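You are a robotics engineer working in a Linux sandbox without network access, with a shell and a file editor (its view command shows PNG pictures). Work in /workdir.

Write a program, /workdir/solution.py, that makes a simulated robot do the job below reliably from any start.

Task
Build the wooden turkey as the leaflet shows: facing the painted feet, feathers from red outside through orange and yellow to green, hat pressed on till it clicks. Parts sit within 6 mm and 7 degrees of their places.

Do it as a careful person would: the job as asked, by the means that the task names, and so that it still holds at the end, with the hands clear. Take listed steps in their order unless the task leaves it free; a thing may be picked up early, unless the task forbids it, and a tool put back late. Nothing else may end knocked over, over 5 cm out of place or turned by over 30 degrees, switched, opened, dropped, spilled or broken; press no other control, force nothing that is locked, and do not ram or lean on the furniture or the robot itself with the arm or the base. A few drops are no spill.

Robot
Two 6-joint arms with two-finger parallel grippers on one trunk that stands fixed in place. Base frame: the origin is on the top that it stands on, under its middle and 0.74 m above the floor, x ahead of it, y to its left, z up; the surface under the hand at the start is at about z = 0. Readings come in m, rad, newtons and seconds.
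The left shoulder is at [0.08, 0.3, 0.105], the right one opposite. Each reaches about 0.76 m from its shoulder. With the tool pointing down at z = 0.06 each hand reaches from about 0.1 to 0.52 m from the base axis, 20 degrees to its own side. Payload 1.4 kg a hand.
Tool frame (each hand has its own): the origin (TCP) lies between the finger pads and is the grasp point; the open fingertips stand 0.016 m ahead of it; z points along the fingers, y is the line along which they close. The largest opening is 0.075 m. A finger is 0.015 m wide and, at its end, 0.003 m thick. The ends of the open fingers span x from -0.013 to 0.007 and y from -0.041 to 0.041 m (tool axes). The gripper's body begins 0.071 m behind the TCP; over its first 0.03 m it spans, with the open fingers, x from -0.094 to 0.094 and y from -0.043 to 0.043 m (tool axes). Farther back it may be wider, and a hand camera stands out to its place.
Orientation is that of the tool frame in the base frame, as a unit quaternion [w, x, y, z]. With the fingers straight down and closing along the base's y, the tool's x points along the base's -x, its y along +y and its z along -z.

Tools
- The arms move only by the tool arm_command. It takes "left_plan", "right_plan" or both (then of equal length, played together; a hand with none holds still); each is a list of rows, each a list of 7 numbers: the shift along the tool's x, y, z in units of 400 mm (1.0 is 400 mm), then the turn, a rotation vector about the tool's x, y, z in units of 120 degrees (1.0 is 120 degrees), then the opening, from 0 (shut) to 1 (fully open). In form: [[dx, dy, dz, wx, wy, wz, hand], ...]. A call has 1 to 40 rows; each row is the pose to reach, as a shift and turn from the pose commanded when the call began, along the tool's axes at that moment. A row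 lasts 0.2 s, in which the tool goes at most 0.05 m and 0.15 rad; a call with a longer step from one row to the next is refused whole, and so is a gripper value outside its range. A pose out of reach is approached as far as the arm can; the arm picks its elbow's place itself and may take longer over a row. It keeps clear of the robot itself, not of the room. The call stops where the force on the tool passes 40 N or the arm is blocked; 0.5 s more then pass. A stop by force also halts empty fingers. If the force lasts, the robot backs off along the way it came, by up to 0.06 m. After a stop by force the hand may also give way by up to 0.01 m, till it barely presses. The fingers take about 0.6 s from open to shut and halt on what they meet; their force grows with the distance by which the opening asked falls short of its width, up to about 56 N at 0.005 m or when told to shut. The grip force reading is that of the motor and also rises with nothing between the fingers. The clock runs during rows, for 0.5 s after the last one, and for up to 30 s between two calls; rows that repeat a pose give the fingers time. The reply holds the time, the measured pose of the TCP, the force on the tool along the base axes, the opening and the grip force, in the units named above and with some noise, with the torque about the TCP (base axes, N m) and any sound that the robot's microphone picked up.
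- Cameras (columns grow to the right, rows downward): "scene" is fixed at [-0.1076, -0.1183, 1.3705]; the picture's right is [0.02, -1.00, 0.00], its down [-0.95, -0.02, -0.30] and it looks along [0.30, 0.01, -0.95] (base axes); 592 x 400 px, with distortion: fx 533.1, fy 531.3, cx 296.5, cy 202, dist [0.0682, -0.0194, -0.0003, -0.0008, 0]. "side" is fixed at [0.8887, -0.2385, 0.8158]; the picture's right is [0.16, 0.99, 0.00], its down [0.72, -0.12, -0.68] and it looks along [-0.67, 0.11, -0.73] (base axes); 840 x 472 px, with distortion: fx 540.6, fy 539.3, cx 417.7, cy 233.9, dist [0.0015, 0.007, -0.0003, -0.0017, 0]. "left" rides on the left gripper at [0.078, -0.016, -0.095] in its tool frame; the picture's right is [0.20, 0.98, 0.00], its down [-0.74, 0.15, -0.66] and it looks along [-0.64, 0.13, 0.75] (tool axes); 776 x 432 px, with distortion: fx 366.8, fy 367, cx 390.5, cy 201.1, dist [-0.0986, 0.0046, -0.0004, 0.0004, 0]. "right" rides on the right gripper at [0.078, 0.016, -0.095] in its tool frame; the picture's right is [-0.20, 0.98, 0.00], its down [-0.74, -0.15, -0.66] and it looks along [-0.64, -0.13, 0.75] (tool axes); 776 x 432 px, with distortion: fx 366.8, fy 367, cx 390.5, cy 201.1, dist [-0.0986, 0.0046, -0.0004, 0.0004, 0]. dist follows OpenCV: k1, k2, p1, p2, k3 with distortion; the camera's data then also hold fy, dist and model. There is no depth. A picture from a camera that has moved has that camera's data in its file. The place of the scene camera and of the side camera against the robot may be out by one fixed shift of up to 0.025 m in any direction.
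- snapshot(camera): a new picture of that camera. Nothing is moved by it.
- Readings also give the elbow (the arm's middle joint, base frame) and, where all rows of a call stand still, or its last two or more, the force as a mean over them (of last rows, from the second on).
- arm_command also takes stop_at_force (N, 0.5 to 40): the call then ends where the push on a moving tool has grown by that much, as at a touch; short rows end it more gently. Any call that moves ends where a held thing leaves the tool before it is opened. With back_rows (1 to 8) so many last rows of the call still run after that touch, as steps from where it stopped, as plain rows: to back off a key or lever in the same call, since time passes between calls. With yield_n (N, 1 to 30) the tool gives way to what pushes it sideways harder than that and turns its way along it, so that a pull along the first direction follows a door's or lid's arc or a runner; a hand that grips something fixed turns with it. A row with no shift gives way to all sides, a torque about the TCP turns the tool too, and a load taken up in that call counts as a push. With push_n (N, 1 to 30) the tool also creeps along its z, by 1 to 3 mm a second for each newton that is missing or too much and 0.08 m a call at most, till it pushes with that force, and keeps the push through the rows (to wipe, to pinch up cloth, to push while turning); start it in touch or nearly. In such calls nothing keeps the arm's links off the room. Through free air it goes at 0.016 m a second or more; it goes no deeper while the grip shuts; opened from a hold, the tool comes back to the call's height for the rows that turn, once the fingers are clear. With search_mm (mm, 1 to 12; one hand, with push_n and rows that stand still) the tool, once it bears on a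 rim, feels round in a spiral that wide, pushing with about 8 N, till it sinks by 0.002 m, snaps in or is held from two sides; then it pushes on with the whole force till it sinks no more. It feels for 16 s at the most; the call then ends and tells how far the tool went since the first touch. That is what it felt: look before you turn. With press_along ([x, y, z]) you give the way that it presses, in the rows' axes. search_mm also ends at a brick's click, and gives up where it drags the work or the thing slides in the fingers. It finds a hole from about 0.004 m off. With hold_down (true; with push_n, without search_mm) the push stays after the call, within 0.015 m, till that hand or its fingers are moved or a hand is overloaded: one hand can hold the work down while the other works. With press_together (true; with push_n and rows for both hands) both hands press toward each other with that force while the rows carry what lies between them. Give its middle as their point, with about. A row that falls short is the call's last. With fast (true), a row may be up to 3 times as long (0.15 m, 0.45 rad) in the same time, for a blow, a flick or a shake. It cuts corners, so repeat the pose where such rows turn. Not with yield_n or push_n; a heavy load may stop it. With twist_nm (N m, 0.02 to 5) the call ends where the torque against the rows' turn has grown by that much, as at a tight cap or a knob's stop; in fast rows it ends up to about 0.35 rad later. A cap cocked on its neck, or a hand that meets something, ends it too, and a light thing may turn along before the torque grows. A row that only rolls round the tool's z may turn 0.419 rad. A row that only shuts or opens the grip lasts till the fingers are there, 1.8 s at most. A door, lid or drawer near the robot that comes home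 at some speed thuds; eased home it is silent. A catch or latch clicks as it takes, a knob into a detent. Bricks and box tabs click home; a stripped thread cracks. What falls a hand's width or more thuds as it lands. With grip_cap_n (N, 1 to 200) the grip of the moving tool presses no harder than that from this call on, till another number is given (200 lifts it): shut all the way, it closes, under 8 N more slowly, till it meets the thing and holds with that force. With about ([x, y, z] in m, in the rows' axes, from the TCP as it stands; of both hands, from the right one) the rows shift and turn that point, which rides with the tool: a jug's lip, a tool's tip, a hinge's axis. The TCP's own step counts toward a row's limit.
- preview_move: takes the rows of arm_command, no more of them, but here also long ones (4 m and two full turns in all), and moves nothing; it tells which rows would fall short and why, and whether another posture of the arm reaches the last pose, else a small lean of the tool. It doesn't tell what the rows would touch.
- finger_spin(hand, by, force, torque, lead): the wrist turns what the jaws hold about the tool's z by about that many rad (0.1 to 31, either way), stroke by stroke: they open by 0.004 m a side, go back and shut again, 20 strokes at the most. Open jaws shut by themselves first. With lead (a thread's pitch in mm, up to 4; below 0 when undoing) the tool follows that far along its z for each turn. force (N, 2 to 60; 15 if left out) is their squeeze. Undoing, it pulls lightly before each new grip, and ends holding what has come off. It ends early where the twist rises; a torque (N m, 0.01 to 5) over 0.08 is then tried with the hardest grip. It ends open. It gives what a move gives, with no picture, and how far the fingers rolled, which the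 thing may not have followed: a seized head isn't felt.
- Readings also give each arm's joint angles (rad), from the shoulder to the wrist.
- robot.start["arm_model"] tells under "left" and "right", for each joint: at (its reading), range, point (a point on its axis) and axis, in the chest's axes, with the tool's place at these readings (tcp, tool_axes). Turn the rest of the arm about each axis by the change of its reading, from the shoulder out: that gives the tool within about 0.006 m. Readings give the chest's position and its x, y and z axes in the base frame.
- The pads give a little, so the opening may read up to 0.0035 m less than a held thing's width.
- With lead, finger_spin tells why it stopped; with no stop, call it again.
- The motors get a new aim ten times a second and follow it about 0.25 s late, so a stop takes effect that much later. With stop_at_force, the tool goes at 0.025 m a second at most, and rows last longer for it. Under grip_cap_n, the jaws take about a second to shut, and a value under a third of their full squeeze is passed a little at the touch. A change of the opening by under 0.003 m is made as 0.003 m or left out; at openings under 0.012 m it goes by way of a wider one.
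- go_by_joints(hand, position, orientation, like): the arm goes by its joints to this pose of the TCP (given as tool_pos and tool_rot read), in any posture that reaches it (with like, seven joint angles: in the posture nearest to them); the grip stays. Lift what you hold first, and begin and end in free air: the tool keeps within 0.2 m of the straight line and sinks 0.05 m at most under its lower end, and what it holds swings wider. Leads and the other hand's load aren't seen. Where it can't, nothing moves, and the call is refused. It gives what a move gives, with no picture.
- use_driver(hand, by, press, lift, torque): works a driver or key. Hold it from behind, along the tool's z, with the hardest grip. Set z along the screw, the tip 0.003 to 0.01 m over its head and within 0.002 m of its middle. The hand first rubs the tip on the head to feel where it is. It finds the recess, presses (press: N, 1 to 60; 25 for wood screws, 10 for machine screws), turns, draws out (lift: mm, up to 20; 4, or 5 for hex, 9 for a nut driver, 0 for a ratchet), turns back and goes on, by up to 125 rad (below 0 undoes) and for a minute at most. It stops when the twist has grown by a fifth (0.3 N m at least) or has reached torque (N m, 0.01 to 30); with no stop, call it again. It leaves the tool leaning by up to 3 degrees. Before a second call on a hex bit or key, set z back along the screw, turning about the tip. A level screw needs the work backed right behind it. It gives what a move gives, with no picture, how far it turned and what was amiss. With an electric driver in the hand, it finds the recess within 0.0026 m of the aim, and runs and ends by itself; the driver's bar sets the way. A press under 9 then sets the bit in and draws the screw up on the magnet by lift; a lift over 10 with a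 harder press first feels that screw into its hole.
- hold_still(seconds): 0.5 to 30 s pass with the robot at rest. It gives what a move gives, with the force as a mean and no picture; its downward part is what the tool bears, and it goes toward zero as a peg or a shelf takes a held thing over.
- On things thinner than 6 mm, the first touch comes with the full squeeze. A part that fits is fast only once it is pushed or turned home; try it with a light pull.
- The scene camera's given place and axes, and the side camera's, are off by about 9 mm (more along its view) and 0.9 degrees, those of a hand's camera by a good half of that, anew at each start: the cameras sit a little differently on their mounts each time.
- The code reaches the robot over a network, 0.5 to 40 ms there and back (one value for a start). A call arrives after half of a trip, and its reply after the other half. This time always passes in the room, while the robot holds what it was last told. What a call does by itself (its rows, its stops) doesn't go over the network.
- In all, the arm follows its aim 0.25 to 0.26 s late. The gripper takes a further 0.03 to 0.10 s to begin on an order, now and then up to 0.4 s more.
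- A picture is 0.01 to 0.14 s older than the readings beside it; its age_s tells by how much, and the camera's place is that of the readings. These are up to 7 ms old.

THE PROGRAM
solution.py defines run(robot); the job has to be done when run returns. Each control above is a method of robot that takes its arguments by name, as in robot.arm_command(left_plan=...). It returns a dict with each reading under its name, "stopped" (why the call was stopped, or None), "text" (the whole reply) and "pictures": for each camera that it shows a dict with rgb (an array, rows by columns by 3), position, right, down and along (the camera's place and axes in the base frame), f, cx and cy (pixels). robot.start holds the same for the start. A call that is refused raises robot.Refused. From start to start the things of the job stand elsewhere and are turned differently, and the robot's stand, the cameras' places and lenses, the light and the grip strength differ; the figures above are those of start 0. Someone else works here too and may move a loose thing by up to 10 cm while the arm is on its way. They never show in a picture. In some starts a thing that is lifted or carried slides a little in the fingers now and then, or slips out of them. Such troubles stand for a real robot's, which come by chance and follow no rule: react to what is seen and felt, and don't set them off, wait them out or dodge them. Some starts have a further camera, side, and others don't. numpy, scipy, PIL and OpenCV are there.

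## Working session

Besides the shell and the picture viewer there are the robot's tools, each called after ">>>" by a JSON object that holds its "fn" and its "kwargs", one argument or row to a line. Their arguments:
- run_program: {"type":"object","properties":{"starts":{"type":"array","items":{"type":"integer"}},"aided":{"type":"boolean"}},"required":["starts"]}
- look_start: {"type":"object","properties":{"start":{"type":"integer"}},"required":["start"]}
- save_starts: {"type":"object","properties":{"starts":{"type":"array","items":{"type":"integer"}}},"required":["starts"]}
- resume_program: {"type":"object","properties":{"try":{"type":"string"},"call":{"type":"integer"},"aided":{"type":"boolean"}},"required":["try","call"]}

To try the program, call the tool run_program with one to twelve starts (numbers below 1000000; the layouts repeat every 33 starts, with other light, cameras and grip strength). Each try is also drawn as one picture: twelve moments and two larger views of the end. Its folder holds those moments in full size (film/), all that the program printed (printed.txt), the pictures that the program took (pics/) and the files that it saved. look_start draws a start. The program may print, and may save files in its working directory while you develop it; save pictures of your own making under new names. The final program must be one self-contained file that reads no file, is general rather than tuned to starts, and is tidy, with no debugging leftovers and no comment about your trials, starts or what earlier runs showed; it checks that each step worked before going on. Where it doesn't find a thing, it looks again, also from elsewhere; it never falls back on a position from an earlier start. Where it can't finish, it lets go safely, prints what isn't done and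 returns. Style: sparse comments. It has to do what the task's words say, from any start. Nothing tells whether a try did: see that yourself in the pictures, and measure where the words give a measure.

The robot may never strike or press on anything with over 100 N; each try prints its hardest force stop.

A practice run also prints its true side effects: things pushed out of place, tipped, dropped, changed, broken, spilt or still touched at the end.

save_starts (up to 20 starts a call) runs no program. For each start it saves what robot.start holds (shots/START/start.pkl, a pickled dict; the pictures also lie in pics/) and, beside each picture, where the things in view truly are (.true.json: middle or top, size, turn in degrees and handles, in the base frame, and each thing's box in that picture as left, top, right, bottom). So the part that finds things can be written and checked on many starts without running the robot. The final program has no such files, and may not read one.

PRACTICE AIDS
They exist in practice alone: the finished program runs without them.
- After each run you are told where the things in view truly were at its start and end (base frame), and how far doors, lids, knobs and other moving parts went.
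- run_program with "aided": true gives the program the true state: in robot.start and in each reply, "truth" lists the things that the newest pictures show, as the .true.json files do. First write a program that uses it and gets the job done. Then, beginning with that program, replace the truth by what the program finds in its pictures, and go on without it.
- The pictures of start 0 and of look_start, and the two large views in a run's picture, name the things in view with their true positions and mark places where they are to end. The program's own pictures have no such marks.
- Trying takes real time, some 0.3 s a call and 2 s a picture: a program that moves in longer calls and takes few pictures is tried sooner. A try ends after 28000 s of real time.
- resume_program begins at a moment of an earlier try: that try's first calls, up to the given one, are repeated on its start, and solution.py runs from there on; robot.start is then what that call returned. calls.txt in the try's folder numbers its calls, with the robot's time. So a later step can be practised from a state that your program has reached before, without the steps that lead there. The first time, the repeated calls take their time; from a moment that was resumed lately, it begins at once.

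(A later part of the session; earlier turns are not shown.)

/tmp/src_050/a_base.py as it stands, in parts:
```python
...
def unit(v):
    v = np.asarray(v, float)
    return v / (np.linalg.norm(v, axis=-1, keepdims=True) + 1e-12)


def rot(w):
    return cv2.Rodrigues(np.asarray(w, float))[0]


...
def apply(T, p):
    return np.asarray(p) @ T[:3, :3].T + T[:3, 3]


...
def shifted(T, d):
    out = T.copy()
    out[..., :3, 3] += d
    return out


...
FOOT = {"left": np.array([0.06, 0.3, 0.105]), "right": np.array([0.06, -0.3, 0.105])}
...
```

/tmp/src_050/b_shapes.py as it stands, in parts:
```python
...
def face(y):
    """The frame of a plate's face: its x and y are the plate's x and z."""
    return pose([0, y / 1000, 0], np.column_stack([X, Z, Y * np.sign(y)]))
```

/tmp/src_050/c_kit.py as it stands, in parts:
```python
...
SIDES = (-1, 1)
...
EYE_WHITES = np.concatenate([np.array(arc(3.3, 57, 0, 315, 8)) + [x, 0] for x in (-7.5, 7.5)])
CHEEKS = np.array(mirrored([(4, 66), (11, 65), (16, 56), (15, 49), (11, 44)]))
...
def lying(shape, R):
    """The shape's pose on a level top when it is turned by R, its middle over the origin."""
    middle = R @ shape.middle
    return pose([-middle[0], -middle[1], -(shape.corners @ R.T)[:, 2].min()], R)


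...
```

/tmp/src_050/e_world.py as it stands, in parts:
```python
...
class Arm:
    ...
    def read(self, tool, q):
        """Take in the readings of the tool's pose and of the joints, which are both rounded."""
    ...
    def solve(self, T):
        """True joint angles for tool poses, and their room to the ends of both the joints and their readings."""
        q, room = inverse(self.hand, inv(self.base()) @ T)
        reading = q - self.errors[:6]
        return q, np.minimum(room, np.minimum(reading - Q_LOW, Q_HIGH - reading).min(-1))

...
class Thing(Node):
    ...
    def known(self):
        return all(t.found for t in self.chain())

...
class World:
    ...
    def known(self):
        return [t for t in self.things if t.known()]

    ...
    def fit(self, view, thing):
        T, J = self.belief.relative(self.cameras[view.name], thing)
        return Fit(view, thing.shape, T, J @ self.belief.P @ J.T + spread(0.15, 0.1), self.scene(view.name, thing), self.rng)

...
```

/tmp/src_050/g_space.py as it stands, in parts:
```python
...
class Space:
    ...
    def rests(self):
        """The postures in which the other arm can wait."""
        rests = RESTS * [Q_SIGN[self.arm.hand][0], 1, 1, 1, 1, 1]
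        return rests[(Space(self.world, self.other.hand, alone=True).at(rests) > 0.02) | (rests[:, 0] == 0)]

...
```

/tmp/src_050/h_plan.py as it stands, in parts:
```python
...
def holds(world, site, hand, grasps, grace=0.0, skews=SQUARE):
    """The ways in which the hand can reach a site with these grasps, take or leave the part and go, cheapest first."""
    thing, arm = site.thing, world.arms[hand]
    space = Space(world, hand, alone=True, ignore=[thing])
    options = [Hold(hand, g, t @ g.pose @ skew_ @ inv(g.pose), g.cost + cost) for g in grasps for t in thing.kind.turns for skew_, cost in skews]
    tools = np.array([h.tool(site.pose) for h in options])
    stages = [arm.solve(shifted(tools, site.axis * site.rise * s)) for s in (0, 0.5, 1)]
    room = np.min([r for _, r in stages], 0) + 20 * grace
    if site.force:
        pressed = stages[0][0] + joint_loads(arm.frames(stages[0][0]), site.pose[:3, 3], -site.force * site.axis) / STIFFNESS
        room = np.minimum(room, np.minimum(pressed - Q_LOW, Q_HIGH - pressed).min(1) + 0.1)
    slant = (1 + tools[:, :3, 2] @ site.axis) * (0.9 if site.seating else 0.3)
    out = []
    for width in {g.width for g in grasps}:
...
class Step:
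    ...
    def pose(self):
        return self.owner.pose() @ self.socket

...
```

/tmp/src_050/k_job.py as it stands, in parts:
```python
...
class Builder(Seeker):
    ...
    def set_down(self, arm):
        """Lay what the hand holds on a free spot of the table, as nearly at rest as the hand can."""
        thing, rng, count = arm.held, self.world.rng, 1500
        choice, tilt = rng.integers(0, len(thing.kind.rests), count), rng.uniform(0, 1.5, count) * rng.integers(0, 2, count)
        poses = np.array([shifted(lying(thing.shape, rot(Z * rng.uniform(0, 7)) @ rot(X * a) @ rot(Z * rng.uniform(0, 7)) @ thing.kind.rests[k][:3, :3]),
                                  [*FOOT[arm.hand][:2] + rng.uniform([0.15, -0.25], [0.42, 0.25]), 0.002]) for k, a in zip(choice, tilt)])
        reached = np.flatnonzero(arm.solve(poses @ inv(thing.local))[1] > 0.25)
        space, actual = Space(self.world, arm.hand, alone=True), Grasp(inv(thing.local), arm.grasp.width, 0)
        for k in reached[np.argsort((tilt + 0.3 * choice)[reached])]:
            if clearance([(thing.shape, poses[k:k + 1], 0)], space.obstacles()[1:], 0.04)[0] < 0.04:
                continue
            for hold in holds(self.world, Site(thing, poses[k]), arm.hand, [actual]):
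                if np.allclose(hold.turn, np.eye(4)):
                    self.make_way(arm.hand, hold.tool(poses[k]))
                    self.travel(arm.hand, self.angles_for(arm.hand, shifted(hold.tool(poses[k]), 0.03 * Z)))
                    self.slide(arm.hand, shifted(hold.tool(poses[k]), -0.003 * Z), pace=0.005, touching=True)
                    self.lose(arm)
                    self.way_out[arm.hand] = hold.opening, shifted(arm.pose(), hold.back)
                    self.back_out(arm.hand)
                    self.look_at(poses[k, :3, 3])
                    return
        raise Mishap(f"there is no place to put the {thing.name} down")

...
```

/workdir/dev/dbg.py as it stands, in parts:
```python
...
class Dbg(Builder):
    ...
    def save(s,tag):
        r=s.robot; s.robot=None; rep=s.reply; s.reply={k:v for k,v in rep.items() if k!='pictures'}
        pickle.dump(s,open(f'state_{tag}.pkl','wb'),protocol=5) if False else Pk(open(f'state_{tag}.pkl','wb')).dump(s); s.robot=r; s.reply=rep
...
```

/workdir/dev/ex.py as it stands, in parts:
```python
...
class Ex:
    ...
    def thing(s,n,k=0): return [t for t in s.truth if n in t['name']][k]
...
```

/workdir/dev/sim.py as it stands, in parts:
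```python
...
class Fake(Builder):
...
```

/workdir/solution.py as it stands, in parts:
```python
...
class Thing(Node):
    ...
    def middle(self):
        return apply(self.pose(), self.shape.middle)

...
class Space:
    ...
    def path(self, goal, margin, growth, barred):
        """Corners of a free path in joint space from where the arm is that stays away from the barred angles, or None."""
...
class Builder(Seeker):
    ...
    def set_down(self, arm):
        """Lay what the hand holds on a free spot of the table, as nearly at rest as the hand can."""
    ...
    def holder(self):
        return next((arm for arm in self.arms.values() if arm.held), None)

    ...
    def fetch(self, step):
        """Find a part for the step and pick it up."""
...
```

```bash
cd /workdir; sed -n 58,72p src/b_shapes.py; sed -n 300,335p src/e_world.py; sed -n 183,192p src/f_find.py; sed -n 40,47p src/g_space.py; sed -n 142,150p src/g_space.py
```

```text
class Shape:
    """Convex solids (given in mm), with sample points on the edges that a camera can see."""

    def __init__(self):
        self.solids, self.rows, self.bare = [], [], []

    def edge(self, a, b, n1, n2, w1, w2, kind, paint, tone=0):
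        count = max(1, round(np.linalg.norm(b - a) / 0.001))
        points = a + (np.arange(count)[:, None] + 0.5) / count * (b - a)
        rest = np.concatenate([(b - a) / count, n1, n2, w1, w2, [kind, paint, tone, len(self.solids) - 1]])
        self.rows.append(np.hstack([points, np.tile(rest, (count, 1))]))

    def add(self, points, paint="black", seen=True):
    def note_tints(self, view, thing, fit):
        if thing.name in FEATHERS and view.name in HANDS:
            outline = fit.outline
            inner = (outline.pixels(fit.pose) - 2.5 * outline.normal)[outline.hits & ~outline.marks]
            thing.tints += [view.read(view.layer(PAINTS.index(paint)), inner).sum() if len(inner) else 0 for paint in FEATHERS]

    def check_face(self, view, head):
        """The head's outline is the same from both sides; its pale eyes tell which is the face."""
        T, scene = inv(self.cameras[view.name].pose()) @ head.pose(), self.scene(view.name)
        for side in SIDES:
            P = apply(T @ face(7.9 * side), np.column_stack([np.vstack([EYE_WHITES, CHEEKS]), np.zeros(len(EYE_WHITES) + len(CHEEKS))]) / 1000)
            facing, px = -side * T[:3, 1] @ unit(P[0]), view.pixel(P)
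            shown = view.inside(px) & (cast(P / P[:, 2:], scene)[0] > P[:, 2] - 0.002)
            eyes, cheeks = (w[s] for w, s in zip(*(np.split(a, [len(EYE_WHITES)]) for a in (view.read(view.warmth, px), shown))))
            if facing < 0.35 or P[0, 2] < 0.03 or facing * view.f[0] / P[0, 2] < 600 or len(eyes) < 8 or len(cheeks) < 3:
                continue
            share = eyes.mean() / max(np.median(cheeks), 0.01)
            if np.median(cheeks) > 0.3 and not 0.62 < share < 0.85:
                head.face_votes = min(head.face_votes + (1 if (share < 0.7) == (side < 0) else -1), 4)
        if head.face_votes < 0:
            parent, head.face_votes = head.parent, 1
            head.rebase(parent or self.ground, HALF_TURN)
            head.parent = parent

    def sort_feathers(self):
        """Name the feathers by the colours that they have shown from close by."""
        feathers = [t for t in self.things if t.name in FEATHERS]
        names = [t.name for t in feathers]
        merit = [[t.tints[FEATHERS.index(n)] / (t.tints.sum() + 20) + 0.1 * (n == t.name) if t.found else 0 for n in names] for t in feathers]
        for i, j in zip(*linear_sum_assignment(merit, maximize=True)):
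            feathers[i].call(names[j])

    def track_closely(self, view, thing):
        fit = self.fit(view, thing)
        return fit.good(0.78) and fit.surprise < 16 and self.accept(view, thing, fit)

                self.suppose(thing, T, holder, leaning, 4 + 40 * thing.shape.radius, 7)
                fit = world.fit(self.view, thing)
                if fit.size:
                    valid = (fit.good(0.8 if leaning else least) and fit.painted > least - 0.15
                             and not self.taken(thing, self.camera.pose() @ fit.pose, holder))
                    tries.append(((fit.support + fit.painted + score) / 2 + 0.1 * bool(holder) - 0.05 * leaning, valid, fit, T, holder, leaning))
        _, valid, fit, *place = max(tries, key=lambda t: (t[1], t[0]), default=(0, False, None))
        if not valid:
            thing.found, thing.parent, thing.local, thing.socket, world.belief.P = saved
            return False
        self.world, self.arm = world, world.arms[hand]
        self.other = other = world.arms[other_hand(hand)]
        self.things = [t for t in world.known() if t is not self.arm.held and t not in ignore and not (alone and t is other.held)]
        sides = np.concatenate([apply(t.pose(), t.shape.corners)[:, 1] for t in world.known() if t.looks and not t.parent] + [[0.345, -0.8]])
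        self.edges = sides.min() - 0.1, sides.max() + 0.08
        self.fixed = [(SLAB, np.eye(4), 0), (POLE, np.eye(4), 0.012), (FOOT_SHAPE, other.foot.local, 0.005),
                      (SLAB, frame(self.edges[0] * Y, Y, Z), 0), (SLAB, frame(self.edges[1] * Y, -Y, Z), 0),
                      (SLAB, frame(-0.25 * X, X, Z), 0)]
        """Likely first moves out of a tight place."""
        if attempt in (0, 3):
            return np.clip(q - np.eye(6)[1] * (0.5 + 0.1 * attempt), low, high)
        if attempt in (1, 2, 4):
            T = self.arm.frames(q)[6]
            out, room = self.arm.solve(shifted(T, 0.08 * {1: Z, 2: -T[:3, 2], 4: unit(FOOT[self.arm.hand] * Y - T[:3, 3] * Y) + Z / 2}[attempt]))
            return np.clip(out, low, high) if room > -0.3 else None
        return None
```

```bash
cd /workdir; cat > /tmp/e.py <<'E'
def sub(f,a,b):
    f='src/'+f; s=open(f).read(); assert s.count(a)==1,(f,a,s.count(a)); open(f,'w').write(s.replace(a,b))
sub('b_shapes.py',"self.solids, self.rows, self.bare = [], [], []","self.solids, self.rows = [], []")
sub('e_world.py','''        for side in SIDES:
            P = apply(T @ face(7.9 * side), np.column_stack([np.vstack([EYE_WHITES, CHEEKS]), np.zeros(len(EYE_WHITES) + len(CHEEKS))]) / 1000)
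''','''        spots = np.pad(np.vstack([EYE_WHITES, CHEEKS]), ((0, 0), (0, 1))) / 1000
        for side in SIDES:
            P = apply(T @ face(7.9 * side), spots)
''')
sub('e_world.py',"0.1 * (n == t.name) if t.found else 0 for n in names] for t in feathers]","0.1 * (n == t.name) if t.found else 0 for n in names]\n                 for t in feathers]")
sub('f_find.py','''                    tries.append(((fit.support + fit.painted + score) / 2 + 0.1 * bool(holder) - 0.05 * leaning, valid, fit, T, holder, leaning))
''','''                    merit = (fit.support + fit.painted + score) / 2 + 0.1 * bool(holder) - 0.05 * leaning
                    tries.append((merit, valid, fit, T, holder, leaning))
''')
sub('g_space.py','''        sides = np.concatenate([apply(t.pose(), t.shape.corners)[:, 1] for t in world.known() if t.looks and not t.parent] + [[0.345, -0.8]])
''','''        standing = [t for t in world.known() if t.looks and not t.parent]
        sides = np.concatenate([apply(t.pose(), t.shape.corners)[:, 1] for t in standing] + [FREE_SPAN])
''')
sub('g_space.py','''            out, room = self.arm.solve(shifted(T, 0.08 * {1: Z, 2: -T[:3, 2], 4: unit(FOOT[self.arm.hand] * Y - T[:3, 3] * Y) + Z / 2}[attempt]))
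''','''            ways = {1: Z, 2: -T[:3, 2], 4: unit(FOOT[self.arm.hand] * Y - T[:3, 3] * Y) + Z / 2}
            out, room = self.arm.solve(shifted(T, 0.08 * ways[attempt]))
''')
sub('h_plan.py',"g.cost + cost) for g in grasps for t in thing.kind.turns for skew_, cost in skews]","g.cost + cost)\n               for g in grasps for t in thing.kind.turns for skew_, cost in skews]")
sub('k_job.py','''        poses = np.array([shifted(lying(thing.shape, rot(Z * rng.uniform(0, 7)) @ rot(X * a) @ rot(Z * rng.uniform(0, 7)) @ thing.kind.rests[k][:3, :3]),
                                  [*FOOT[arm.hand][:2] + rng.uniform([0.15, -0.25], [0.42, 0.25]), 0.002]) for k, a in zip(choice, tilt)])
''','''        turns = [rot(Z * rng.uniform(0, 7)) @ rot(X * a) @ rot(Z * rng.uniform(0, 7)) @ thing.kind.rests[k][:3, :3]
                 for k, a in zip(choice, tilt)]
        spots = FOOT[arm.hand][:2] + rng.uniform([0.15, -0.25], [0.42, 0.25], (count, 2))
        poses = np.array([shifted(lying(thing.shape, R), [*spot, 0.002]) for R, spot in zip(turns, spots)])
''')
E
python3 /tmp/e.py; sed -n 1,14p src/g_space.py; sed -n 165,182p src/f_find.py | grep -n merit; grep -n "FREE_SPAN" src/*.py; head -30 dev/sim.py
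```

```text
from f_find import *

# ---------------------------------------------------------------- free space and paths

SLAB = lump(box((-2000, 2000), (-2000, 2000), (-500, 0)))
SLACKS = (0, 0, 0.001, 0.001, 0.003, 0.003, 0.005, 0.006, 0.008, 0.01, 0.01)
FAR = 0.03
PARKED = np.array([0, -0.75, 1.85, 1.2, 0, 0])
RESTS = np.array([PARKED, [0, -0.35, 1.0, 0.4, 0, 0], [0.7, -0.75, 1.85, 1.2, 0, 0], [1.5, 0.1, 0.9, 0.4, 0, 0]])


def clearance(movers, obstacles, cap=FAR):
    """Least distance, up to cap, for each of n moments. Both lists hold (shape, pose, slack); movers have n poses."""
    out = np.full(len(movers[0][1]), cap)
1:        merit, _, fit, *_ = max(tries, key=lambda t: t[0], default=(0, False, None))
4:                for w in self.world.rng.normal(size=(12, 3)) if merit > 0.7]
src/g_space.py:44:        sides = np.concatenate([apply(t.pose(), t.shape.corners)[:, 1] for t in standing] + [FREE_SPAN])
"""kinematic dry run of the whole job on true layouts"""
import os,sys; os.chdir('/tmp'); sys.path.insert(0,'/workdir/dev')
from p1 import *
from k_job import *
import traceback
np.set_printoptions(precision=1,suppress=True,linewidth=250)
class R:
    class Refused(Exception): pass
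class Fake(Builder):
    def __init__(s,n):
        s.robot=R(); R.start=pickle.load(open(f'/workdir/shots/{n}/start.pkl','rb')); Builder.__init__(s,s.robot)
        s.world=true_world(n); s.arms=s.world.arms; s.steps=build_steps(s.world); s.notes=[]; s.rows=0; s.line=head(n,s.world); s.n=n
        s.world.named('head')[0].face_votes=1
    def look(s,camera,only=None): s.seen={t:True for t in s.world.things}
    def scan(s,v): pass
    def know_aim(s,h): pass
    def relax(s,h): pass
    def press(s,*a): s.clicked=True
    def set_fingers(s,h,w):
        a=s.arms[h]; a.width=w if w else s.closing.grasp.width-0.001
    def close_on(s,t,h): s.closing=h; super().close_on(t,h)
    def follow(s,hand,legs,pace,touching=False):
        a=s.arms[hand]; Q=np.concatenate(legs); s.rows+=sweep(np.diff(Q,axis=0)).sum()
        sp=Space(s.world,hand); o=clearance(slackened(a.shapes(Q))[8:],slackened(sp.other.shapes()),0.1).min()
        if o<0.02: s.notes.append(f'[arms {o*1000:.0f} {traceback.extract_stack()[-3].name}]'+(f' {hand} {np.degrees(Q[-1]).round()} other {np.degrees(sp.other.angles()).round()} {s.line[-6:]}\n' if os.environ.get('V') else ''))
        for _ in range(3): a.read(forward(hand,q:=Q[-1]-a.bend(a.torques)-a.slack),q)
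    def hand_over(s,t,m): s.line+='>'+(f'{m.site[2,3]*100:.0f}/{min(float(s.arms[h.hand].solve(h.tool(m.site))[1]) for h in (m.giver,m.taker))*100:.0f}' if os.environ.get('H') else ''); super().hand_over(t,m)
    def carry_out(s,st):
        s.line+=' '+st.name[:2]
        try: super().carry_out(st)
```

```bash
cd /workdir; sed -n 160,196p src/f_find.py; sed -i 's/^FAR = 0.03$/FAR = 0.03\nFREE_SPAN = (-0.8, 0.345)/' src/g_space.py; tail -12 dev/sim.py
```

```text
        cov[:3, :3] += leaning * np.outer(*[0.015 * unit((inv(T) @ self.camera.pose())[:3, 3] - thing.shape.middle)] * 2)
        thing.reset(None, T, cov)

    def shaken(self, thing, tries):
        """The best try so far, turned this way and that, if it is anywhere near fitting."""
        merit, _, fit, *_ = max(tries, key=lambda t: t[0], default=(0, False, None))
        about = pose(thing.shape.middle)
        return [(0.6, self.camera.pose() @ fit.pose @ about @ pose(R=rot(0.5 * unit(w))) @ inv(about), None)
                for w in self.world.rng.normal(size=(12, 3)) if merit > 0.7]

    def find(self, thing, least=0.65):
        """Search the view for a thing. Where it is not found, what was believed of it stays."""
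        world, kind, tries = self.world, thing.kind, []
        least = 0.85 if thing.name == "leaflet" else least
        before, saved = thing.pose(), (thing.found, thing.parent, thing.local, thing.socket, world.belief.P.copy())
        for stage in range(4 if self.thorough and kind.grasps and self.view.name in HANDS else 1):
            if any(valid and fit.support > (0.85 if stage == 1 else 0.95) for _, valid, fit, *_ in tries):
                break
            thing.found, leaning = False, stage > 0
            guesses = self.guesses(thing, leaning) if stage < 2 else self.shaken(thing, tries)
            thing.found = True
            for score, T, holder in guesses:
                T = T if holder else min((T @ t for t in kind.turns), key=lambda U: gap(U, before)[1])
                self.suppose(thing, T, holder, leaning, 4 + 40 * thing.shape.radius, 7)
                fit = world.fit(self.view, thing)
                if fit.size:
                    valid = (fit.good(0.8 if leaning else least) and fit.painted > least - 0.15
                             and not self.taken(thing, self.camera.pose() @ fit.pose, holder))
                    merit = (fit.support + fit.painted + score) / 2 + 0.1 * bool(holder) - 0.05 * leaning
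                    tries.append((merit, valid, fit, T, holder, leaning))
        _, valid, fit, *place = max(tries, key=lambda t: (t[1], t[0]), default=(0, False, None))
        if not valid:
            thing.found, thing.parent, thing.local, thing.socket, world.belief.P = saved
            return False
        self.suppose(thing, *place, 60, 20)
        world.take_in(self.camera, thing, fit, spread(0.3, 0.3))
        thing.misses = 0
    def travel(s,hand,goal):
        try: super().travel(hand,goal)
        except Mishap:
            from dbg import Pk
            Pk(open(f'/tmp/nofree_{s.n}_{len(s.notes)}.pkl','wb')).dump((s.world,hand,goal)); raise
if __name__=='__main__':
  import builtins; P=print
  for n in map(int,sys.argv[1:]):
    b=Fake(n); t0=time.time(); builtins.print=lambda *a,**k:None
    try: b.build(); b.finish()
    except Exception: b.notes.append(traceback.format_exc())
    P(b.line,'OPEN' if b.open_steps() else '',f'{time.time()-t0:.0f}s sweep {b.rows:.0f}',*dict.fromkeys(b.notes),flush=True)
```

```bash
cd /workdir/dev; python3 sim.py 3 & cat > /tmp/sd.py <<'E'
import sys; sys.path.insert(0,'/workdir/dev')
from sim import *
b=Fake(5); b.look_at=lambda *a,**k:None
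b.fetch(b.steps[0]); print('held',b.holder().held.name); t=b.holder().held
b.set_down(b.holder()); print('put',b.holder(),t.middle()*1000,t.pose()[:3,2])
E
python3 /tmp/sd.py; wait; cd /workdir; dev/build; python3 -m py_compile solution.py && cp solution.py fallback_052.py && rm -rf /tmp/src_052 && cp -r src /tmp/src_052; python3 - <<'E'
import numpy as np,sys
sys.path.insert(0,'/workdir'); import solution as s
a=np.column_stack([np.vstack([s.EYE_WHITES, s.CHEEKS]), np.zeros(len(s.EYE_WHITES) + len(s.CHEEKS))]) / 1000
print(np.array_equal(a,np.pad(np.vstack([s.EYE_WHITES, s.CHEEKS]), ((0, 0), (0, 1))) / 1000))
E
```

```text
held tail
put None [351.4 -66.1  55.9] [-0.  0.  1.]
 3 (0.24,-0.16, -87) ta bo wi wi>> he>> ha re re or or>>> ye ye gr>>>  60s sweep 82
/workdir/solution.py 2817 lines
True
```

>>> {"fn": "run_program", "kwargs": {
  "starts": [25,27,28,29,30,40,52,59,64,65]
}}

```text
start 25: the program ran to its end; ended at 877 s after 738 calls; force stops 0; side effects: none; picture: runs/052_start25/film.png
truly, at the start (base frame, m): turkey stand middle [0.409, 0.22, 0.013], turned 179.0 degrees; tail block middle [0.46, -0.031, 0.069], turned -79.0 degrees; turkey body middle [0.166, 0.206, 0.053], turned 124.0 degrees; turkey wing middle [0.31, -0.046, 0.032], turned 101.0 degrees; turkey wing middle [0.332, -0.153, 0.032], turned -79.0 degrees; turkey head middle [0.213, -0.13, 0.009], turned -112.0 degrees; red feather middle [0.225, 0.54, 0.076], turned -83.0 degrees; orange feather middle [0.305, 0.631, 0.076], turned -83.0 degrees; yellow feather middle [0.324, 0.47, 0.076], turned -83.0 degrees; green feather middle [0.219, 0.593, 0.076], turned -83.0 degrees; yellow feather middle [0.311, 0.577, 0.076], turned -83.0 degrees; orange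 feather middle [0.231, 0.486, 0.076], turned -83.0 degrees; red feather middle [0.317, 0.523, 0.076], turned -83.0 degrees; turkey hat middle [0.46, 0.397, 0.015], turned 5.0 degrees; parts holder middle [0.395, -0.085, 0.013], turned -79.0 degrees; turkey leaflet middle [0.676, 0.244, 0.133], turned -90.0 degrees
truly, at the end (base frame, m): turkey stand middle [0.412, 0.218, 0.013], turned -180.0 degrees; tail block middle [0.412, 0.173, 0.069], turned 0.0 degrees; turkey body middle [0.412, 0.233, 0.065], turned -180.0 degrees; turkey wing middle [0.351, 0.233, 0.079], turned -180.0 degrees; turkey wing middle [0.472, 0.234, 0.079], turned 0.0 degrees; turkey head middle [0.411, 0.238, 0.148], turned -180.0 degrees; red feather middle [0.5, 0.171, 0.137], turned 180.0 degrees; orange feather middle [0.348, 0.172, 0.158], turned 180.0 degrees; yellow feather middle [0.447, 0.172, 0.172], turned 180.0 degrees; green feather middle [0.412, 0.176, 0.177], turned 180.0 degrees; yellow feather middle [0.377, 0.172, 0.172], turned 180.0 degrees; orange feather middle [0.476, 0.172, 0.158], turned 180.0 degrees; red feather middle [0.324, 0.175, 0.137], turned -180.0 degrees; turkey hat middle [0.411, 0.233, 0.205], turned 52.0 degrees; parts holder middle [0.395, -0.085, 0.013], turned -79.0 degrees
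head: the right arm was stopped: stopped in row 6 (right hand): the held thing left the tool; the commanded pose is now the measured one
The turkey is built.

start 27: the program ran to its end; ended at 289 s after 215 calls; force stops 0; side effects: none; picture: runs/052_start27/film.png
truly, at the start (base frame, m): turkey stand middle [0.33, -0.217, 0.013], turned 170.0 degrees; tail block middle [0.419, -0.42, 0.069], turned -82.0 degrees; turkey body middle [0.507, -0.587, 0.053], turned 6.0 degrees; turkey wing middle [0.269, -0.427, 0.032], turned 98.0 degrees; turkey wing middle [0.284, -0.535, 0.032], turned -82.0 degrees; turkey head middle [0.059, -0.613, 0.009], turned -159.0 degrees; red feather middle [0.25, 0.066, 0.076], turned -55.0 degrees; orange feather middle [0.278, 0.184, 0.076], turned -55.0 degrees; yellow feather middle [0.37, 0.051, 0.076], turned -55.0 degrees; green feather middle [0.219, 0.111, 0.076], turned -55.0 degrees; yellow feather middle [0.308, 0.14, 0.076], turned -55.0 degrees; orange feather middle [0.281, 0.022, 0.076], turned -55.0 degrees; red feather middle [0.339, 0.096, 0.076], turned -55.0 degrees; turkey hat middle [0.165, -0.281, 0.015], turned -51.0 degrees; parts holder middle [0.351, -0.47, 0.013], turned -82.0 degrees; feather holder middle [0.285, 0.09, 0.011], turned -55.0 degrees
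truly, at the end (base frame, m): turkey stand middle [0.33, -0.217, 0.013], turned 170.0 degrees; tail block middle [0.323, -0.261, 0.069], turned -10.0 degrees; turkey body middle [0.583, -0.707, 0.018], turned 9.0 degrees; turkey wing middle [0.269, -0.427, 0.032], turned 98.0 degrees; turkey wing middle [0.284, -0.535, 0.032], turned -82.0 degrees; turkey head middle [0.059, -0.613, 0.009], turned -159.0 degrees; red feather middle [0.25, 0.066, 0.076], turned -55.0 degrees; orange feather middle [0.278, 0.184, 0.076], turned -55.0 degrees; yellow feather middle [0.37, 0.051, 0.076], turned -55.0 degrees; green feather middle [0.219, 0.111, 0.076], turned -55.0 degrees; yellow feather middle [0.308, 0.14, 0.076], turned -55.0 degrees; orange feather middle [0.281, 0.022, 0.076], turned -55.0 degrees; red feather middle [0.339, 0.096, 0.076], turned -55.0 degrees; turkey hat middle [0.165, -0.281, 0.015], turned -51.0 degrees; parts holder middle [0.351, -0.47, 0.013], turned -82.0 degrees; feather holder middle [0.285, 0.09, 0.011], turned -55.0 degrees
body: the right arm was stopped: stopped in row 5 (right hand): the held thing left the tool; the commanded pose is now the measured one
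body: no way is found to set in the body
body: no way is found to set in the body
body: no way is found to set in the body
body: no way is found to set in the body
body: no way is found to set in the body
body: no way is found to set in the body
body: no way is found to set in the body
body: no way is found to set in the body
body: no way is found to set in the body
body: no way is found to set in the body
Not done: body, wing, wing, head, hat, red, red, orange, orange, yellow, yellow, green

start 28: the program ran to its end; ended at 799 s after 742 calls; force stops 0; side effects: none; picture: runs/052_start28/film.png
truly, at the start (base frame, m): turkey stand middle [0.325, -0.18, 0.013], turned -178.0 degrees; tail block middle [0.461, -0.475, 0.069], turned -95.0 degrees; turkey body middle [0.166, -0.481, 0.053], turned -47.0 degrees; turkey wing middle [0.313, -0.448, 0.032], turned 85.0 degrees; turkey wing middle [0.304, -0.557, 0.032], turned -95.0 degrees; turkey head middle [0.203, -0.627, 0.009], turned -94.0 degrees; red feather middle [0.245, 0.137, 0.076], turned -94.0 degrees; orange feather middle [0.34, 0.212, 0.076], turned -94.0 degrees; yellow feather middle [0.329, 0.051, 0.076], turned -94.0 degrees; green feather middle [0.248, 0.191, 0.076], turned -94.0 degrees; yellow feather middle [0.336, 0.158, 0.076], turned -94.0 degrees; orange feather middle [0.241, 0.084, 0.076], turned -94.0 degrees; red feather middle [0.333, 0.105, 0.076], turned -94.0 degrees; turkey hat middle [0.48, 0.095, 0.015], turned 80.0 degrees; turkey leaflet middle [0.614, -0.257, 0.133], turned -89.0 degrees; feather holder middle [0.287, 0.135, 0.011], turned -94.0 degrees
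truly, at the end (base frame, m): turkey stand middle [0.325, -0.18, 0.013], turned -178.0 degrees; tail block middle [0.326, -0.225, 0.069], turned 2.0 degrees; turkey body middle [0.325, -0.165, 0.065], turned 2.0 degrees; turkey wing middle [0.265, -0.167, 0.079], turned -178.0 degrees; turkey wing middle [0.385, -0.164, 0.079], turned 2.0 degrees; turkey head middle [0.324, -0.16, 0.148], turned -179.0 degrees; red feather middle [0.238, -0.228, 0.137], turned -178.0 degrees; orange feather middle [0.262, -0.227, 0.158], turned -178.0 degrees; yellow feather middle [0.361, -0.224, 0.172], turned -178.0 degrees; green feather middle [0.326, -0.225, 0.177], turned -178.0 degrees; yellow feather middle [0.291, -0.227, 0.172], turned -178.0 degrees; orange feather middle [0.39, -0.222, 0.158], turned -178.0 degrees; red feather middle [0.414, -0.222, 0.137], turned -178.0 degrees; turkey hat middle [0.325, -0.165, 0.205], turned 21.0 degrees; feather holder middle [0.287, 0.135, 0.011], turned -94.0 degrees
The turkey is built.

start 29: the program ran to its end; ended at 899 s after 828 calls; force stops 0; side effects: none; picture: runs/052_start29/film.png
truly, at the start (base frame, m): turkey stand middle [0.324, 0.271, 0.013], turned 88.0 degrees; tail block middle [0.395, 0.02, 0.069], turned -90.0 degrees; turkey body middle [0.338, -0.193, 0.053], turned -66.0 degrees; turkey wing middle [0.245, 0.035, 0.032], turned 90.0 degrees; turkey wing middle [0.245, -0.075, 0.032], turned -90.0 degrees; turkey head middle [0.019, 0.131, 0.009], turned 12.0 degrees; red feather middle [0.245, 0.574, 0.076], turned -94.0 degrees; orange feather middle [0.341, 0.648, 0.076], turned -94.0 degrees; yellow feather middle [0.329, 0.486, 0.076], turned -94.0 degrees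; green feather middle [0.249, 0.627, 0.076], turned -94.0 degrees; yellow feather middle [0.337, 0.594, 0.076], turned -94.0 degrees; orange feather middle [0.242, 0.52, 0.076], turned -94.0 degrees; red feather middle [0.333, 0.54, 0.076], turned -94.0 degrees; turkey hat middle [0.424, 0.59, 0.015], turned -34.0 degrees; turkey leaflet middle [0.615, 0.306, 0.133], turned -89.0 degrees; parts holder middle [0.32, -0.02, 0.013], turned -90.0 degrees
truly, at the end (base frame, m): turkey stand middle [0.324, 0.271, 0.013], turned 88.0 degrees; tail block middle [0.279, 0.273, 0.069], turned -92.0 degrees; turkey body middle [0.339, 0.271, 0.065], turned -92.0 degrees; turkey wing middle [0.336, 0.21, 0.079], turned -92.0 degrees; turkey wing middle [0.341, 0.331, 0.079], turned 88.0 degrees; turkey head middle [0.346, 0.271, 0.148], turned 88.0 degrees; red feather middle [0.273, 0.185, 0.137], turned -92.0 degrees; orange feather middle [0.279, 0.337, 0.158], turned -92.0 degrees; yellow feather middle [0.277, 0.239, 0.172], turned -92.0 degrees; green feather middle [0.279, 0.274, 0.177], turned -92.0 degrees; yellow feather middle [0.278, 0.308, 0.172], turned -92.0 degrees; orange feather middle [0.274, 0.21, 0.158], turned -92.0 degrees; red feather middle [0.282, 0.361, 0.137], turned -92.0 degrees; turkey hat middle [0.343, 0.271, 0.205], turned -111.0 degrees; parts holder middle [0.32, -0.02, 0.013], turned -90.0 degrees
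red: the red or its place has shifted
The turkey is built.

start 30: the program ran to its end; ended at 845 s after 800 calls; force stops 0; side effects: none; picture: runs/052_start30/film.png
truly, at the start (base frame, m): turkey stand middle [0.233, 0.039, 0.013], turned 22.0 degrees; tail block middle [0.35, -0.32, 0.069], turned -122.0 degrees; turkey body middle [0.167, -0.224, 0.053], turned -136.0 degrees; turkey wing middle [0.23, -0.228, 0.032], turned 58.0 degrees; turkey wing middle [0.173, -0.321, 0.032], turned -122.0 degrees; turkey head middle [0.56, -0.333, 0.009], turned -155.0 degrees; red feather middle [0.364, 0.29, 0.076], turned -94.0 degrees; orange feather middle [0.46, 0.364, 0.076], turned -94.0 degrees; yellow feather middle [0.448, 0.202, 0.076], turned -94.0 degrees; green feather middle [0.368, 0.343, 0.076], turned -94.0 degrees; yellow feather middle [0.456, 0.31, 0.076], turned -94.0 degrees; orange feather middle [0.36, 0.236, 0.076], turned -94.0 degrees; red feather middle [0.452, 0.261, 0.076], turned -94.0 degrees; turkey hat middle [0.213, 0.325, 0.015], turned -177.0 degrees; feather holder middle [0.406, 0.287, 0.011], turned -94.0 degrees; parts holder middle [0.265, -0.314, 0.013], turned -122.0 degrees
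truly, at the end (base frame, m): turkey stand middle [0.233, 0.039, 0.013], turned 22.0 degrees; tail block middle [0.216, 0.081, 0.069], turned -158.0 degrees; turkey body middle [0.239, 0.025, 0.065], turned 23.0 degrees; turkey wing middle [0.294, 0.05, 0.079], turned 23.0 degrees; turkey wing middle [0.183, 0.002, 0.079], turned -157.0 degrees; turkey head middle [0.241, 0.021, 0.148], turned 22.0 degrees; red feather middle [0.134, 0.048, 0.137], turned 22.0 degrees; orange feather middle [0.274, 0.107, 0.158], turned -158.0 degrees; yellow feather middle [0.183, 0.07, 0.172], turned -158.0 degrees; green feather middle [0.215, 0.082, 0.177], turned -156.0 degrees; yellow feather middle [0.247, 0.095, 0.172], turned -158.0 degrees; orange feather middle [0.157, 0.056, 0.158], turned -158.0 degrees; red feather middle [0.297, 0.114, 0.137], turned -158.0 degrees; turkey hat middle [0.239, 0.025, 0.205], turned 57.0 degrees; parts holder middle [0.265, -0.314, 0.013], turned -122.0 degrees; feather holder middle [0.406, 0.287, 0.011], turned -94.0 degrees
The turkey is built.

start 40: the program ran to its end; ended at 1166 s after 930 calls; force stops 0; side effects: none; picture: runs/052_start40/film.png
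truly, at the start (base frame, m): turkey stand middle [0.181, -0.003, 0.013], turned 116.0 degrees; tail block middle [0.47, -0.253, 0.069], turned -96.0 degrees; turkey body middle [0.186, -0.182, 0.053], turned -176.0 degrees; turkey wing middle [0.322, -0.224, 0.032], turned 84.0 degrees; turkey wing middle [0.312, -0.332, 0.032], turned -96.0 degrees; turkey head middle [0.468, -0.009, 0.009], turned -142.0 degrees; red feather middle [0.346, 0.357, 0.076], turned -82.0 degrees; orange feather middle [0.423, 0.45, 0.076], turned -82.0 degrees; yellow feather middle [0.446, 0.289, 0.076], turned -82.0 degrees; green feather middle [0.338, 0.41, 0.076], turned -82.0 degrees; yellow feather middle [0.431, 0.396, 0.076], turned -82.0 degrees; orange feather middle [0.353, 0.303, 0.076], turned -82.0 degrees; red feather middle [0.44, 0.347, 0.076], turned -81.0 degrees; turkey hat middle [0.186, 0.354, 0.015], turned -57.0 degrees; parts holder middle [0.391, -0.285, 0.013], turned -96.0 degrees; feather holder middle [0.387, 0.363, 0.011], turned -82.0 degrees
truly, at the end (base frame, m): turkey stand middle [0.181, -0.002, 0.013], turned 116.0 degrees; tail block middle [0.14, -0.022, 0.069], turned -64.0 degrees; turkey body middle [0.194, 0.005, 0.065], turned -64.0 degrees; turkey wing middle [0.167, 0.059, 0.079], turned 116.0 degrees; turkey wing middle [0.22, -0.049, 0.079], turned -64.0 degrees; turkey head middle [0.198, 0.007, 0.148], turned 116.0 degrees; red feather middle [0.178, -0.101, 0.137], turned -64.0 degrees; orange feather middle [0.114, 0.037, 0.158], turned 116.0 degrees; yellow feather middle [0.155, -0.053, 0.172], turned -64.0 degrees; green feather middle [0.142, -0.02, 0.177], turned 116.0 degrees; yellow feather middle [0.124, 0.009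, 0.172], turned 116.0 degrees; orange feather middle [0.167, -0.079, 0.158], turned -64.0 degrees; red feather middle [0.101, 0.058, 0.137], turned 116.0 degrees; turkey hat middle [0.194, 0.005, 0.205], turned 135.0 degrees; feather holder middle [0.388, 0.363, 0.011], turned -82.0 degrees; parts holder middle [0.391, -0.285, 0.013], turned -96.0 degrees
wing: the wing or its place has shifted
yellow: the yellow does not go home
The turkey is built.

start 52: the program ran to its end; ended at 859 s after 799 calls; force stops 0; side effects: none; picture: runs/052_start52/film.png
truly, at the start (base frame, m): turkey stand middle [0.179, 0.024, 0.013], turned 112.0 degrees; tail block middle [0.445, -0.23, 0.069], turned -90.0 degrees; turkey body middle [0.496, -0.056, 0.053], turned 19.0 degrees; turkey wing middle [0.295, -0.215, 0.032], turned 90.0 degrees; turkey wing middle [0.295, -0.324, 0.032], turned -90.0 degrees; turkey head middle [0.625, -0.24, 0.009], turned 31.0 degrees; red feather middle [0.351, 0.283, 0.076], turned -64.0 degrees; orange feather middle [0.396, 0.396, 0.076], turned -64.0 degrees; yellow feather middle [0.468, 0.25, 0.076], turned -64.0 degrees; green feather middle [0.327, 0.332, 0.076], turned -64.0 degrees; yellow feather middle [0.42, 0.347, 0.076], turned -64.0 degrees; orange feather middle [0.375, 0.235, 0.076], turned -64.0 degrees; red feather middle [0.444, 0.299, 0.076], turned -64.0 degrees; turkey hat middle [0.331, 0.515, 0.015], turned 97.0 degrees; parts holder middle [0.37, -0.27, 0.013], turned -90.0 degrees; feather holder middle [0.389, 0.302, 0.011], turned -64.0 degrees
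truly, at the end (base frame, m): turkey stand middle [0.179, 0.024, 0.013], turned 112.0 degrees; tail block middle [0.137, 0.008, 0.069], turned -68.0 degrees; turkey body middle [0.193, 0.031, 0.065], turned 112.0 degrees; turkey wing middle [0.169, 0.086, 0.079], turned 112.0 degrees; turkey wing middle [0.215, -0.025, 0.079], turned -68.0 degrees; turkey head middle [0.197, 0.032, 0.148], turned 112.0 degrees; red feather middle [0.171, -0.074, 0.137], turned 112.0 degrees; orange feather middle [0.115, 0.068, 0.158], turned 112.0 degrees; yellow feather middle [0.124, 0.04, 0.172], turned -68.0 degrees; green feather middle [0.137, 0.006, 0.177], turned -68.0 degrees; yellow feather middle [0.151, -0.024, 0.172], turned -68.0 degrees; orange feather middle [0.161, -0.051, 0.158], turned -68.0 degrees; red feather middle [0.104, 0.089, 0.137], turned 112.0 degrees; turkey hat middle [0.192, 0.03, 0.205], turned -11.0 degrees; parts holder middle [0.37, -0.27, 0.013], turned -90.0 degrees; feather holder middle [0.39, 0.302, 0.011], turned -64.0 degrees
The turkey is built.

start 59: the program ran to its end; ended at 1015 s after 850 calls; force stops 0; side effects: none; picture: runs/052_start59/film.png
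truly, at the start (base frame, m): turkey stand middle [0.373, -0.046, 0.013], turned -5.0 degrees; tail block middle [0.457, -0.273, 0.069], turned -91.0 degrees; turkey body middle [0.231, -0.117, 0.053], turned -91.0 degrees; turkey wing middle [0.307, -0.256, 0.032], turned 89.0 degrees; turkey wing middle [0.305, -0.365, 0.032], turned -91.0 degrees; turkey head middle [0.56, -0.431, 0.009], turned 87.0 degrees; red feather middle [0.341, 0.247, 0.076], turned -91.0 degrees; orange feather middle [0.434, 0.321, 0.076], turned -91.0 degrees; yellow feather middle [0.429, 0.164, 0.076], turned -91.0 degrees; green feather middle [0.342, 0.301, 0.076], turned -91.0 degrees; yellow feather middle [0.434, 0.277, 0.076], turned -91.0 degrees; orange feather middle [0.34, 0.193, 0.076], turned -91.0 degrees; red feather middle [0.43, 0.218, 0.076], turned -91.0 degrees; turkey hat middle [0.036, 0.117, 0.015], turned 70.0 degrees; parts holder middle [0.381, -0.312, 0.013], turned -91.0 degrees; feather holder middle [0.383, 0.246, 0.011], turned -91.0 degrees
truly, at the end (base frame, m): turkey stand middle [0.373, -0.046, 0.013], turned -5.0 degrees; tail block middle [0.377, -0.001, 0.069], turned 175.0 degrees; turkey body middle [0.372, -0.061, 0.065], turned 175.0 degrees; turkey wing middle [0.432, -0.066, 0.079], turned -5.0 degrees; turkey wing middle [0.312, -0.055, 0.079], turned 175.0 degrees; turkey head middle [0.372, -0.066, 0.148], turned -5.0 degrees; red feather middle [0.464, -0.009, 0.137], turned -5.0 degrees; orange feather middle [0.44, -0.006, 0.158], turned -5.0 degrees; yellow feather middle [0.411, -0.002, 0.172], turned 175.0 degrees; green feather middle [0.376, -0.001, 0.177], turned 176.0 degrees; yellow feather middle [0.342, 0.003,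 0.172], turned 175.0 degrees; orange feather middle [0.313, 0.005, 0.158], turned -5.0 degrees; red feather middle [0.289, 0.007, 0.137], turned 175.0 degrees; turkey hat middle [0.372, -0.061, 0.205], turned -174.0 degrees; feather holder middle [0.384, 0.246, 0.011], turned -91.0 degrees; parts holder middle [0.381, -0.312, 0.013], turned -91.0 degrees
The turkey is built.

start 64: the simulator could not run this start; take another

start 65: the simulator could not run this start; take another
```

```bash
cd /workdir; ls runs/052_start27 runs/052_start27/film; grep -n "left the tool" runs/052_start27/calls.txt | cut -c1-200; sed -n 60,100p runs/052_start27/calls.txt | cut -c1-110 | grep -v preview | head -40; python3 -c "
from PIL import Image
im=Image.open('/workdir/runs/052_start27/film.png'); print(im.size); im.thumbnail((1500,1500)); im.convert('RGB').save('/tmp/m.jpg',quality=85)"
```

```text
runs/052_start27:
calls.txt
film
film.png
pics
printed.txt
solution.py

runs/052_start27/film:
00_0s.png
01_14s.png
02_34s.png
03_65s.png
04_84s.png
05_98s.png
06_119s.png
07_144s.png
08_170s.png
09_215s.png
10_252s.png
11_289s.png
61 75.8 s arm_command
63 84.0 s arm_command
64 84.0 s snapshot
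66 86.1 s arm_command
67 86.1 s snapshot
69 88.0 s arm_command
70 88.0 s snapshot
72 89.6 s arm_command
74 92.2 s arm_command
75 92.2 s snapshot
77 94.1 s arm_command
78 94.8 s go_by_joints
80 97.9 s arm_command
81 97.9 s snapshot
82 98.9 s snapshot
84 103.5 s arm_command
85 103.6 s snapshot
87 105.1 s arm_command
88 105.1 s snapshot
90 108.2 s arm_command
91 108.2 s snapshot
93 110.7 s arm_command
94 110.7 s snapshot
96 118.7 s arm_command
97 118.7 s snapshot
99 123.2 s arm_command
(1280, 1000)
```

View /tmp/m.jpg

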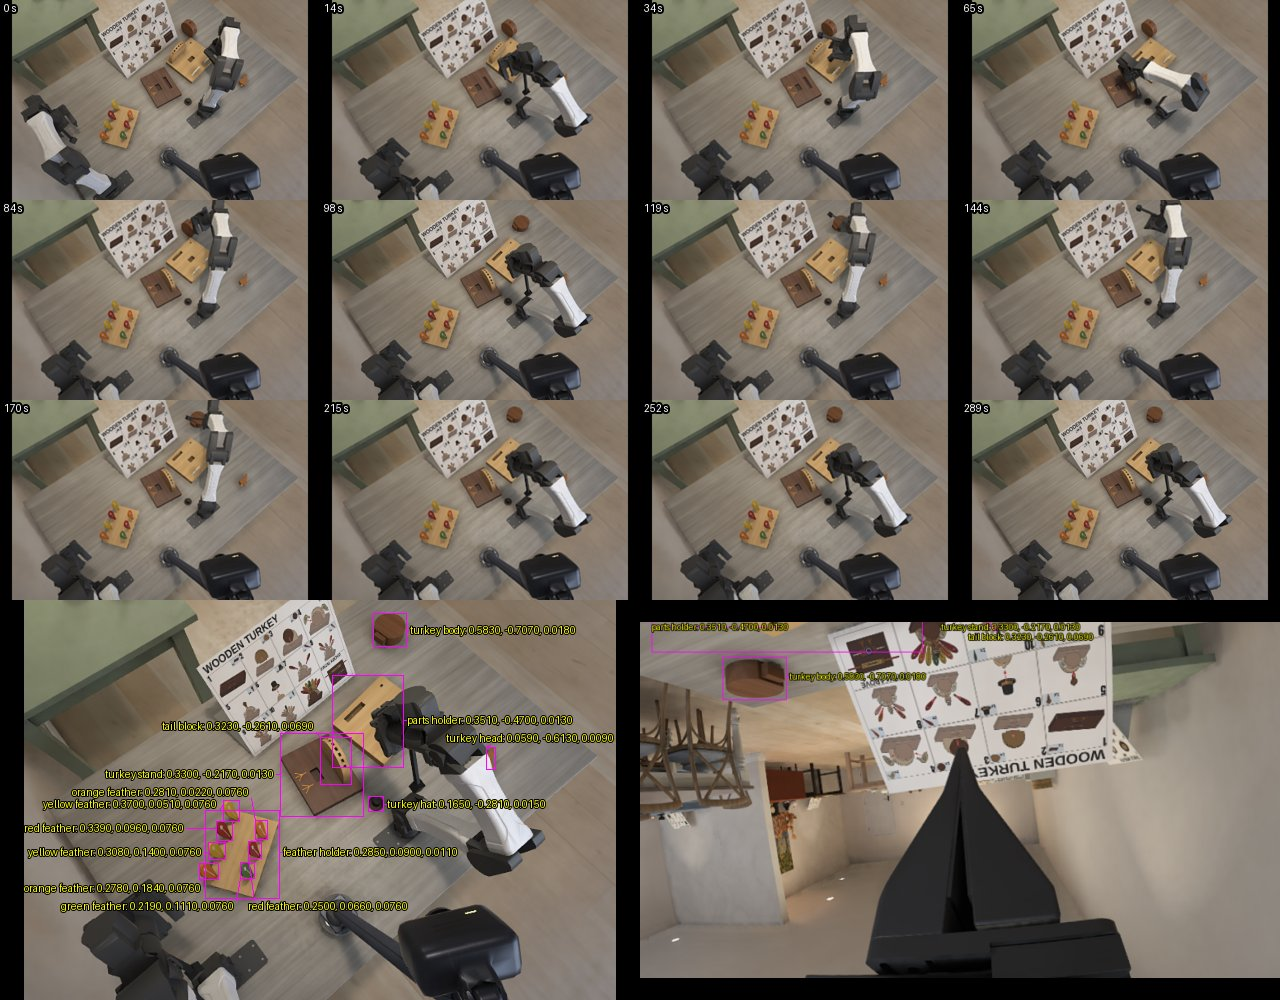

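```bash
cd /workdir; dev/stub "limit=2"; sed -n 172,232p src/c_kit.py
```

```text
    """What is known beforehand of one sort of thing. Its tenon is so long and goes so deep into its socket."""

    def __init__(self, shape, tenon=0, depth=0, mass=0.01, grasps=(), turns=1, tilts=(0,), wobble=0.3):
        self.shape, self.tenon, self.depth, self.mass, self.wobble = shape, tenon / 1000, depth / 1000, mass, wobble
        self.paint = shape.solids[0].paint
        self.turns = [turn(Z, 2 * math.pi * k / turns) for k in range(turns)]
        self.rests = [lying(shape, rot(X * rad(t)) if np.isscalar(t) else rot(np.radians(t))) for t in tilts]
        self.grasps = [g for g in grasps if self.fits(g)]

    def fits(self, grasp):
        shapes = hand_shapes("left", grasp.pose, grasp.width + 0.002)[:7]
        return min(self.shape.distance(apply(T, s.probes)).min() - (0.004 if s is PALM else 0) for s, T in shapes) > 0

    def home(self, mouth):
        return mouth @ pose(Z * (self.tenon - self.depth))


TAIL_GRASPS = rim_pinches(24, 65, 35, [(58, 0.2), (42, 0), (26, 0.05), (10, 0.3)], around(90))
BODY_GRASPS = (rim_pinches(36, 50, 42, [(56, 0.2), (40, 0), (24, 0.05), (10, 0.3)], around(105))
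               + pinches(X, 40, [(0, -8.5, 1.0), (0, -11.5, 1.2)], [-135, -120, -105, -90, 90, 105, 120, 135]))
WING_GRASPS = (pinches(Y, 6, [(-3, 19, 0.1), (4, 21, 0), (18, 20, 0.2), (33, 17, 0.5), (48, 14, 0.7)], around(165), both=True)
               + pinches(Z, 32.4, [(15, 16.2, 0.6)], [-120, -90, -60, 60, 90, 120], both=True)
               + flat_pinches(Z, 32.4, [(15, 16.2, 0.8)], 6, both=True) + flat_pinches(X, 9, [(0, -12, 1.0)], 6, both=True))
HEAD_GRASPS = (pinches(Y, 16, [(0, 69, 0.4), (13, 54, 0.4), (-13, 54, 0.4), (0, 10, 0.3)], around(135), both=True)
               + pinches(X, 19.5, [(0, 14, 0.2)], around(135), both=True)
               + flat_pinches(X, 19.5, [(0, 14, 0.3)], 15.8, both=True)
               + [g for a in around(40, 20) for closing in [rot(Y * rad(a)) @ X] for g in
                  pinches(closing, 42, [(0, 52, 0.1 + abs(a) / 200)], around(135), both=True)
                  + flat_pinches(closing, 42, [(0, 52, 0.2 + abs(a) / 200)], 17.8, both=True)])
HAT_GRASPS = ([g for a in around(105, 7.5) for g in pinches(Y, 27.5, [(0, 25 - max(abs(a) - 45, 0) / 15, 0)], [a])]
              + pinches(Y, 44, [(0, 1.5, 0.8)], 180 + around(45), short=9))
FEATHER_GRASPS = (pinches(Y, 6, [(0, 114, 0.3), (0, 98, 0.15), (0, 82, 0.05), (0, 66, 0), (0, 42, 0.15), (0, 20, 0.3)], around(135))
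                  + pinches(X, 32.6, [(0, 89, 0.3)], around(135)) + pinches(X, 32.6, [(0, 94, 0.5)], around(135), short=6)
                  + pinches(X, 28.8, [(0, 58, 0.5)], around(135)) + pinches(X, 22.5, [(0, 42, 0.5)], around(135))
                  + flat_pinches(X, 32.6, [(0, 89, 0.8)], 5.9) + flat_pinches(X, 9, [(0, -8, 1.2)], 5.9))

HEAD_TILTS = (-90, 77.5) + tuple((x, way * y, 0) for x, y in ((74.6, 37.1), (49, 63), (0, 76.5)) for way in SIDES)

KINDS = {
    "stand": Kind(stand_shape()),
    "rack": Kind(rack_shape(), turns=2),
    "quiver": Kind(Shape().add(box((-105, 105), (-65, 65), (0, 22)), "pine").done(), turns=2),
    "leaflet": Kind(leaflet_shape()),
    "tail": Kind(tail_shape(), 14, 14, 0.17, TAIL_GRASPS, 2, (0, 90)),
    "body": Kind(body_shape(), 14, 14, 0.17, BODY_GRASPS, 2, (0, 90), 1.0),
    "wing": Kind(wing_shape(), 20.7, 19.2, 0.01, WING_GRASPS, 1, (90, -90), 1.0),
    "head": Kind(head_shape(), 20.4, 19.1, 0.02, HEAD_GRASPS, 1, HEAD_TILTS, 6.0),
    "hat": Kind(hat_shape(), 9, 8.6, 0.01, HAT_GRASPS, 24, (0, 180, 110.5)),
    **{paint: Kind(feather_shape(paint), 16, 19.3, 0.01, FEATHER_GRASPS, 2, (90,), 1.5) for paint in FEATHERS}}

# Where a part stands in another thing; that thing's symmetry gives the rest.
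SOCKETS = {
    "rack": [("tail", at(-40, 75, 26)), ("wing", at(30, -75, 26)), ("wing", at(-30, -75, 26) @ HALF_TURN),
             ("body", at(0, 0, 26)), ("head", at(85, 75, 26)), ("head", at(85, 75, 26) @ HALF_TURN)],
    "quiver": [("feather", at(x, y, 21)) for y, xs in ((-45, (-54, 0, 54)), (45, (-81, -27, 27, 81))) for x in xs],
    "stand": [("tail", TAIL_SLOT), ("body", BODY_SLOT)],
    "body": [("wing", KINDS["wing"].home(WING_SOCKETS[0])), ("head", KINDS["head"].home(NECK_SOCKET))],
    "head": [("hat", KINDS["hat"].home(HAT_SEAT))],
    "tail": [("feather", KINDS["red"].home(FAN_SOCKETS[k])) for k in range(4)]}
```

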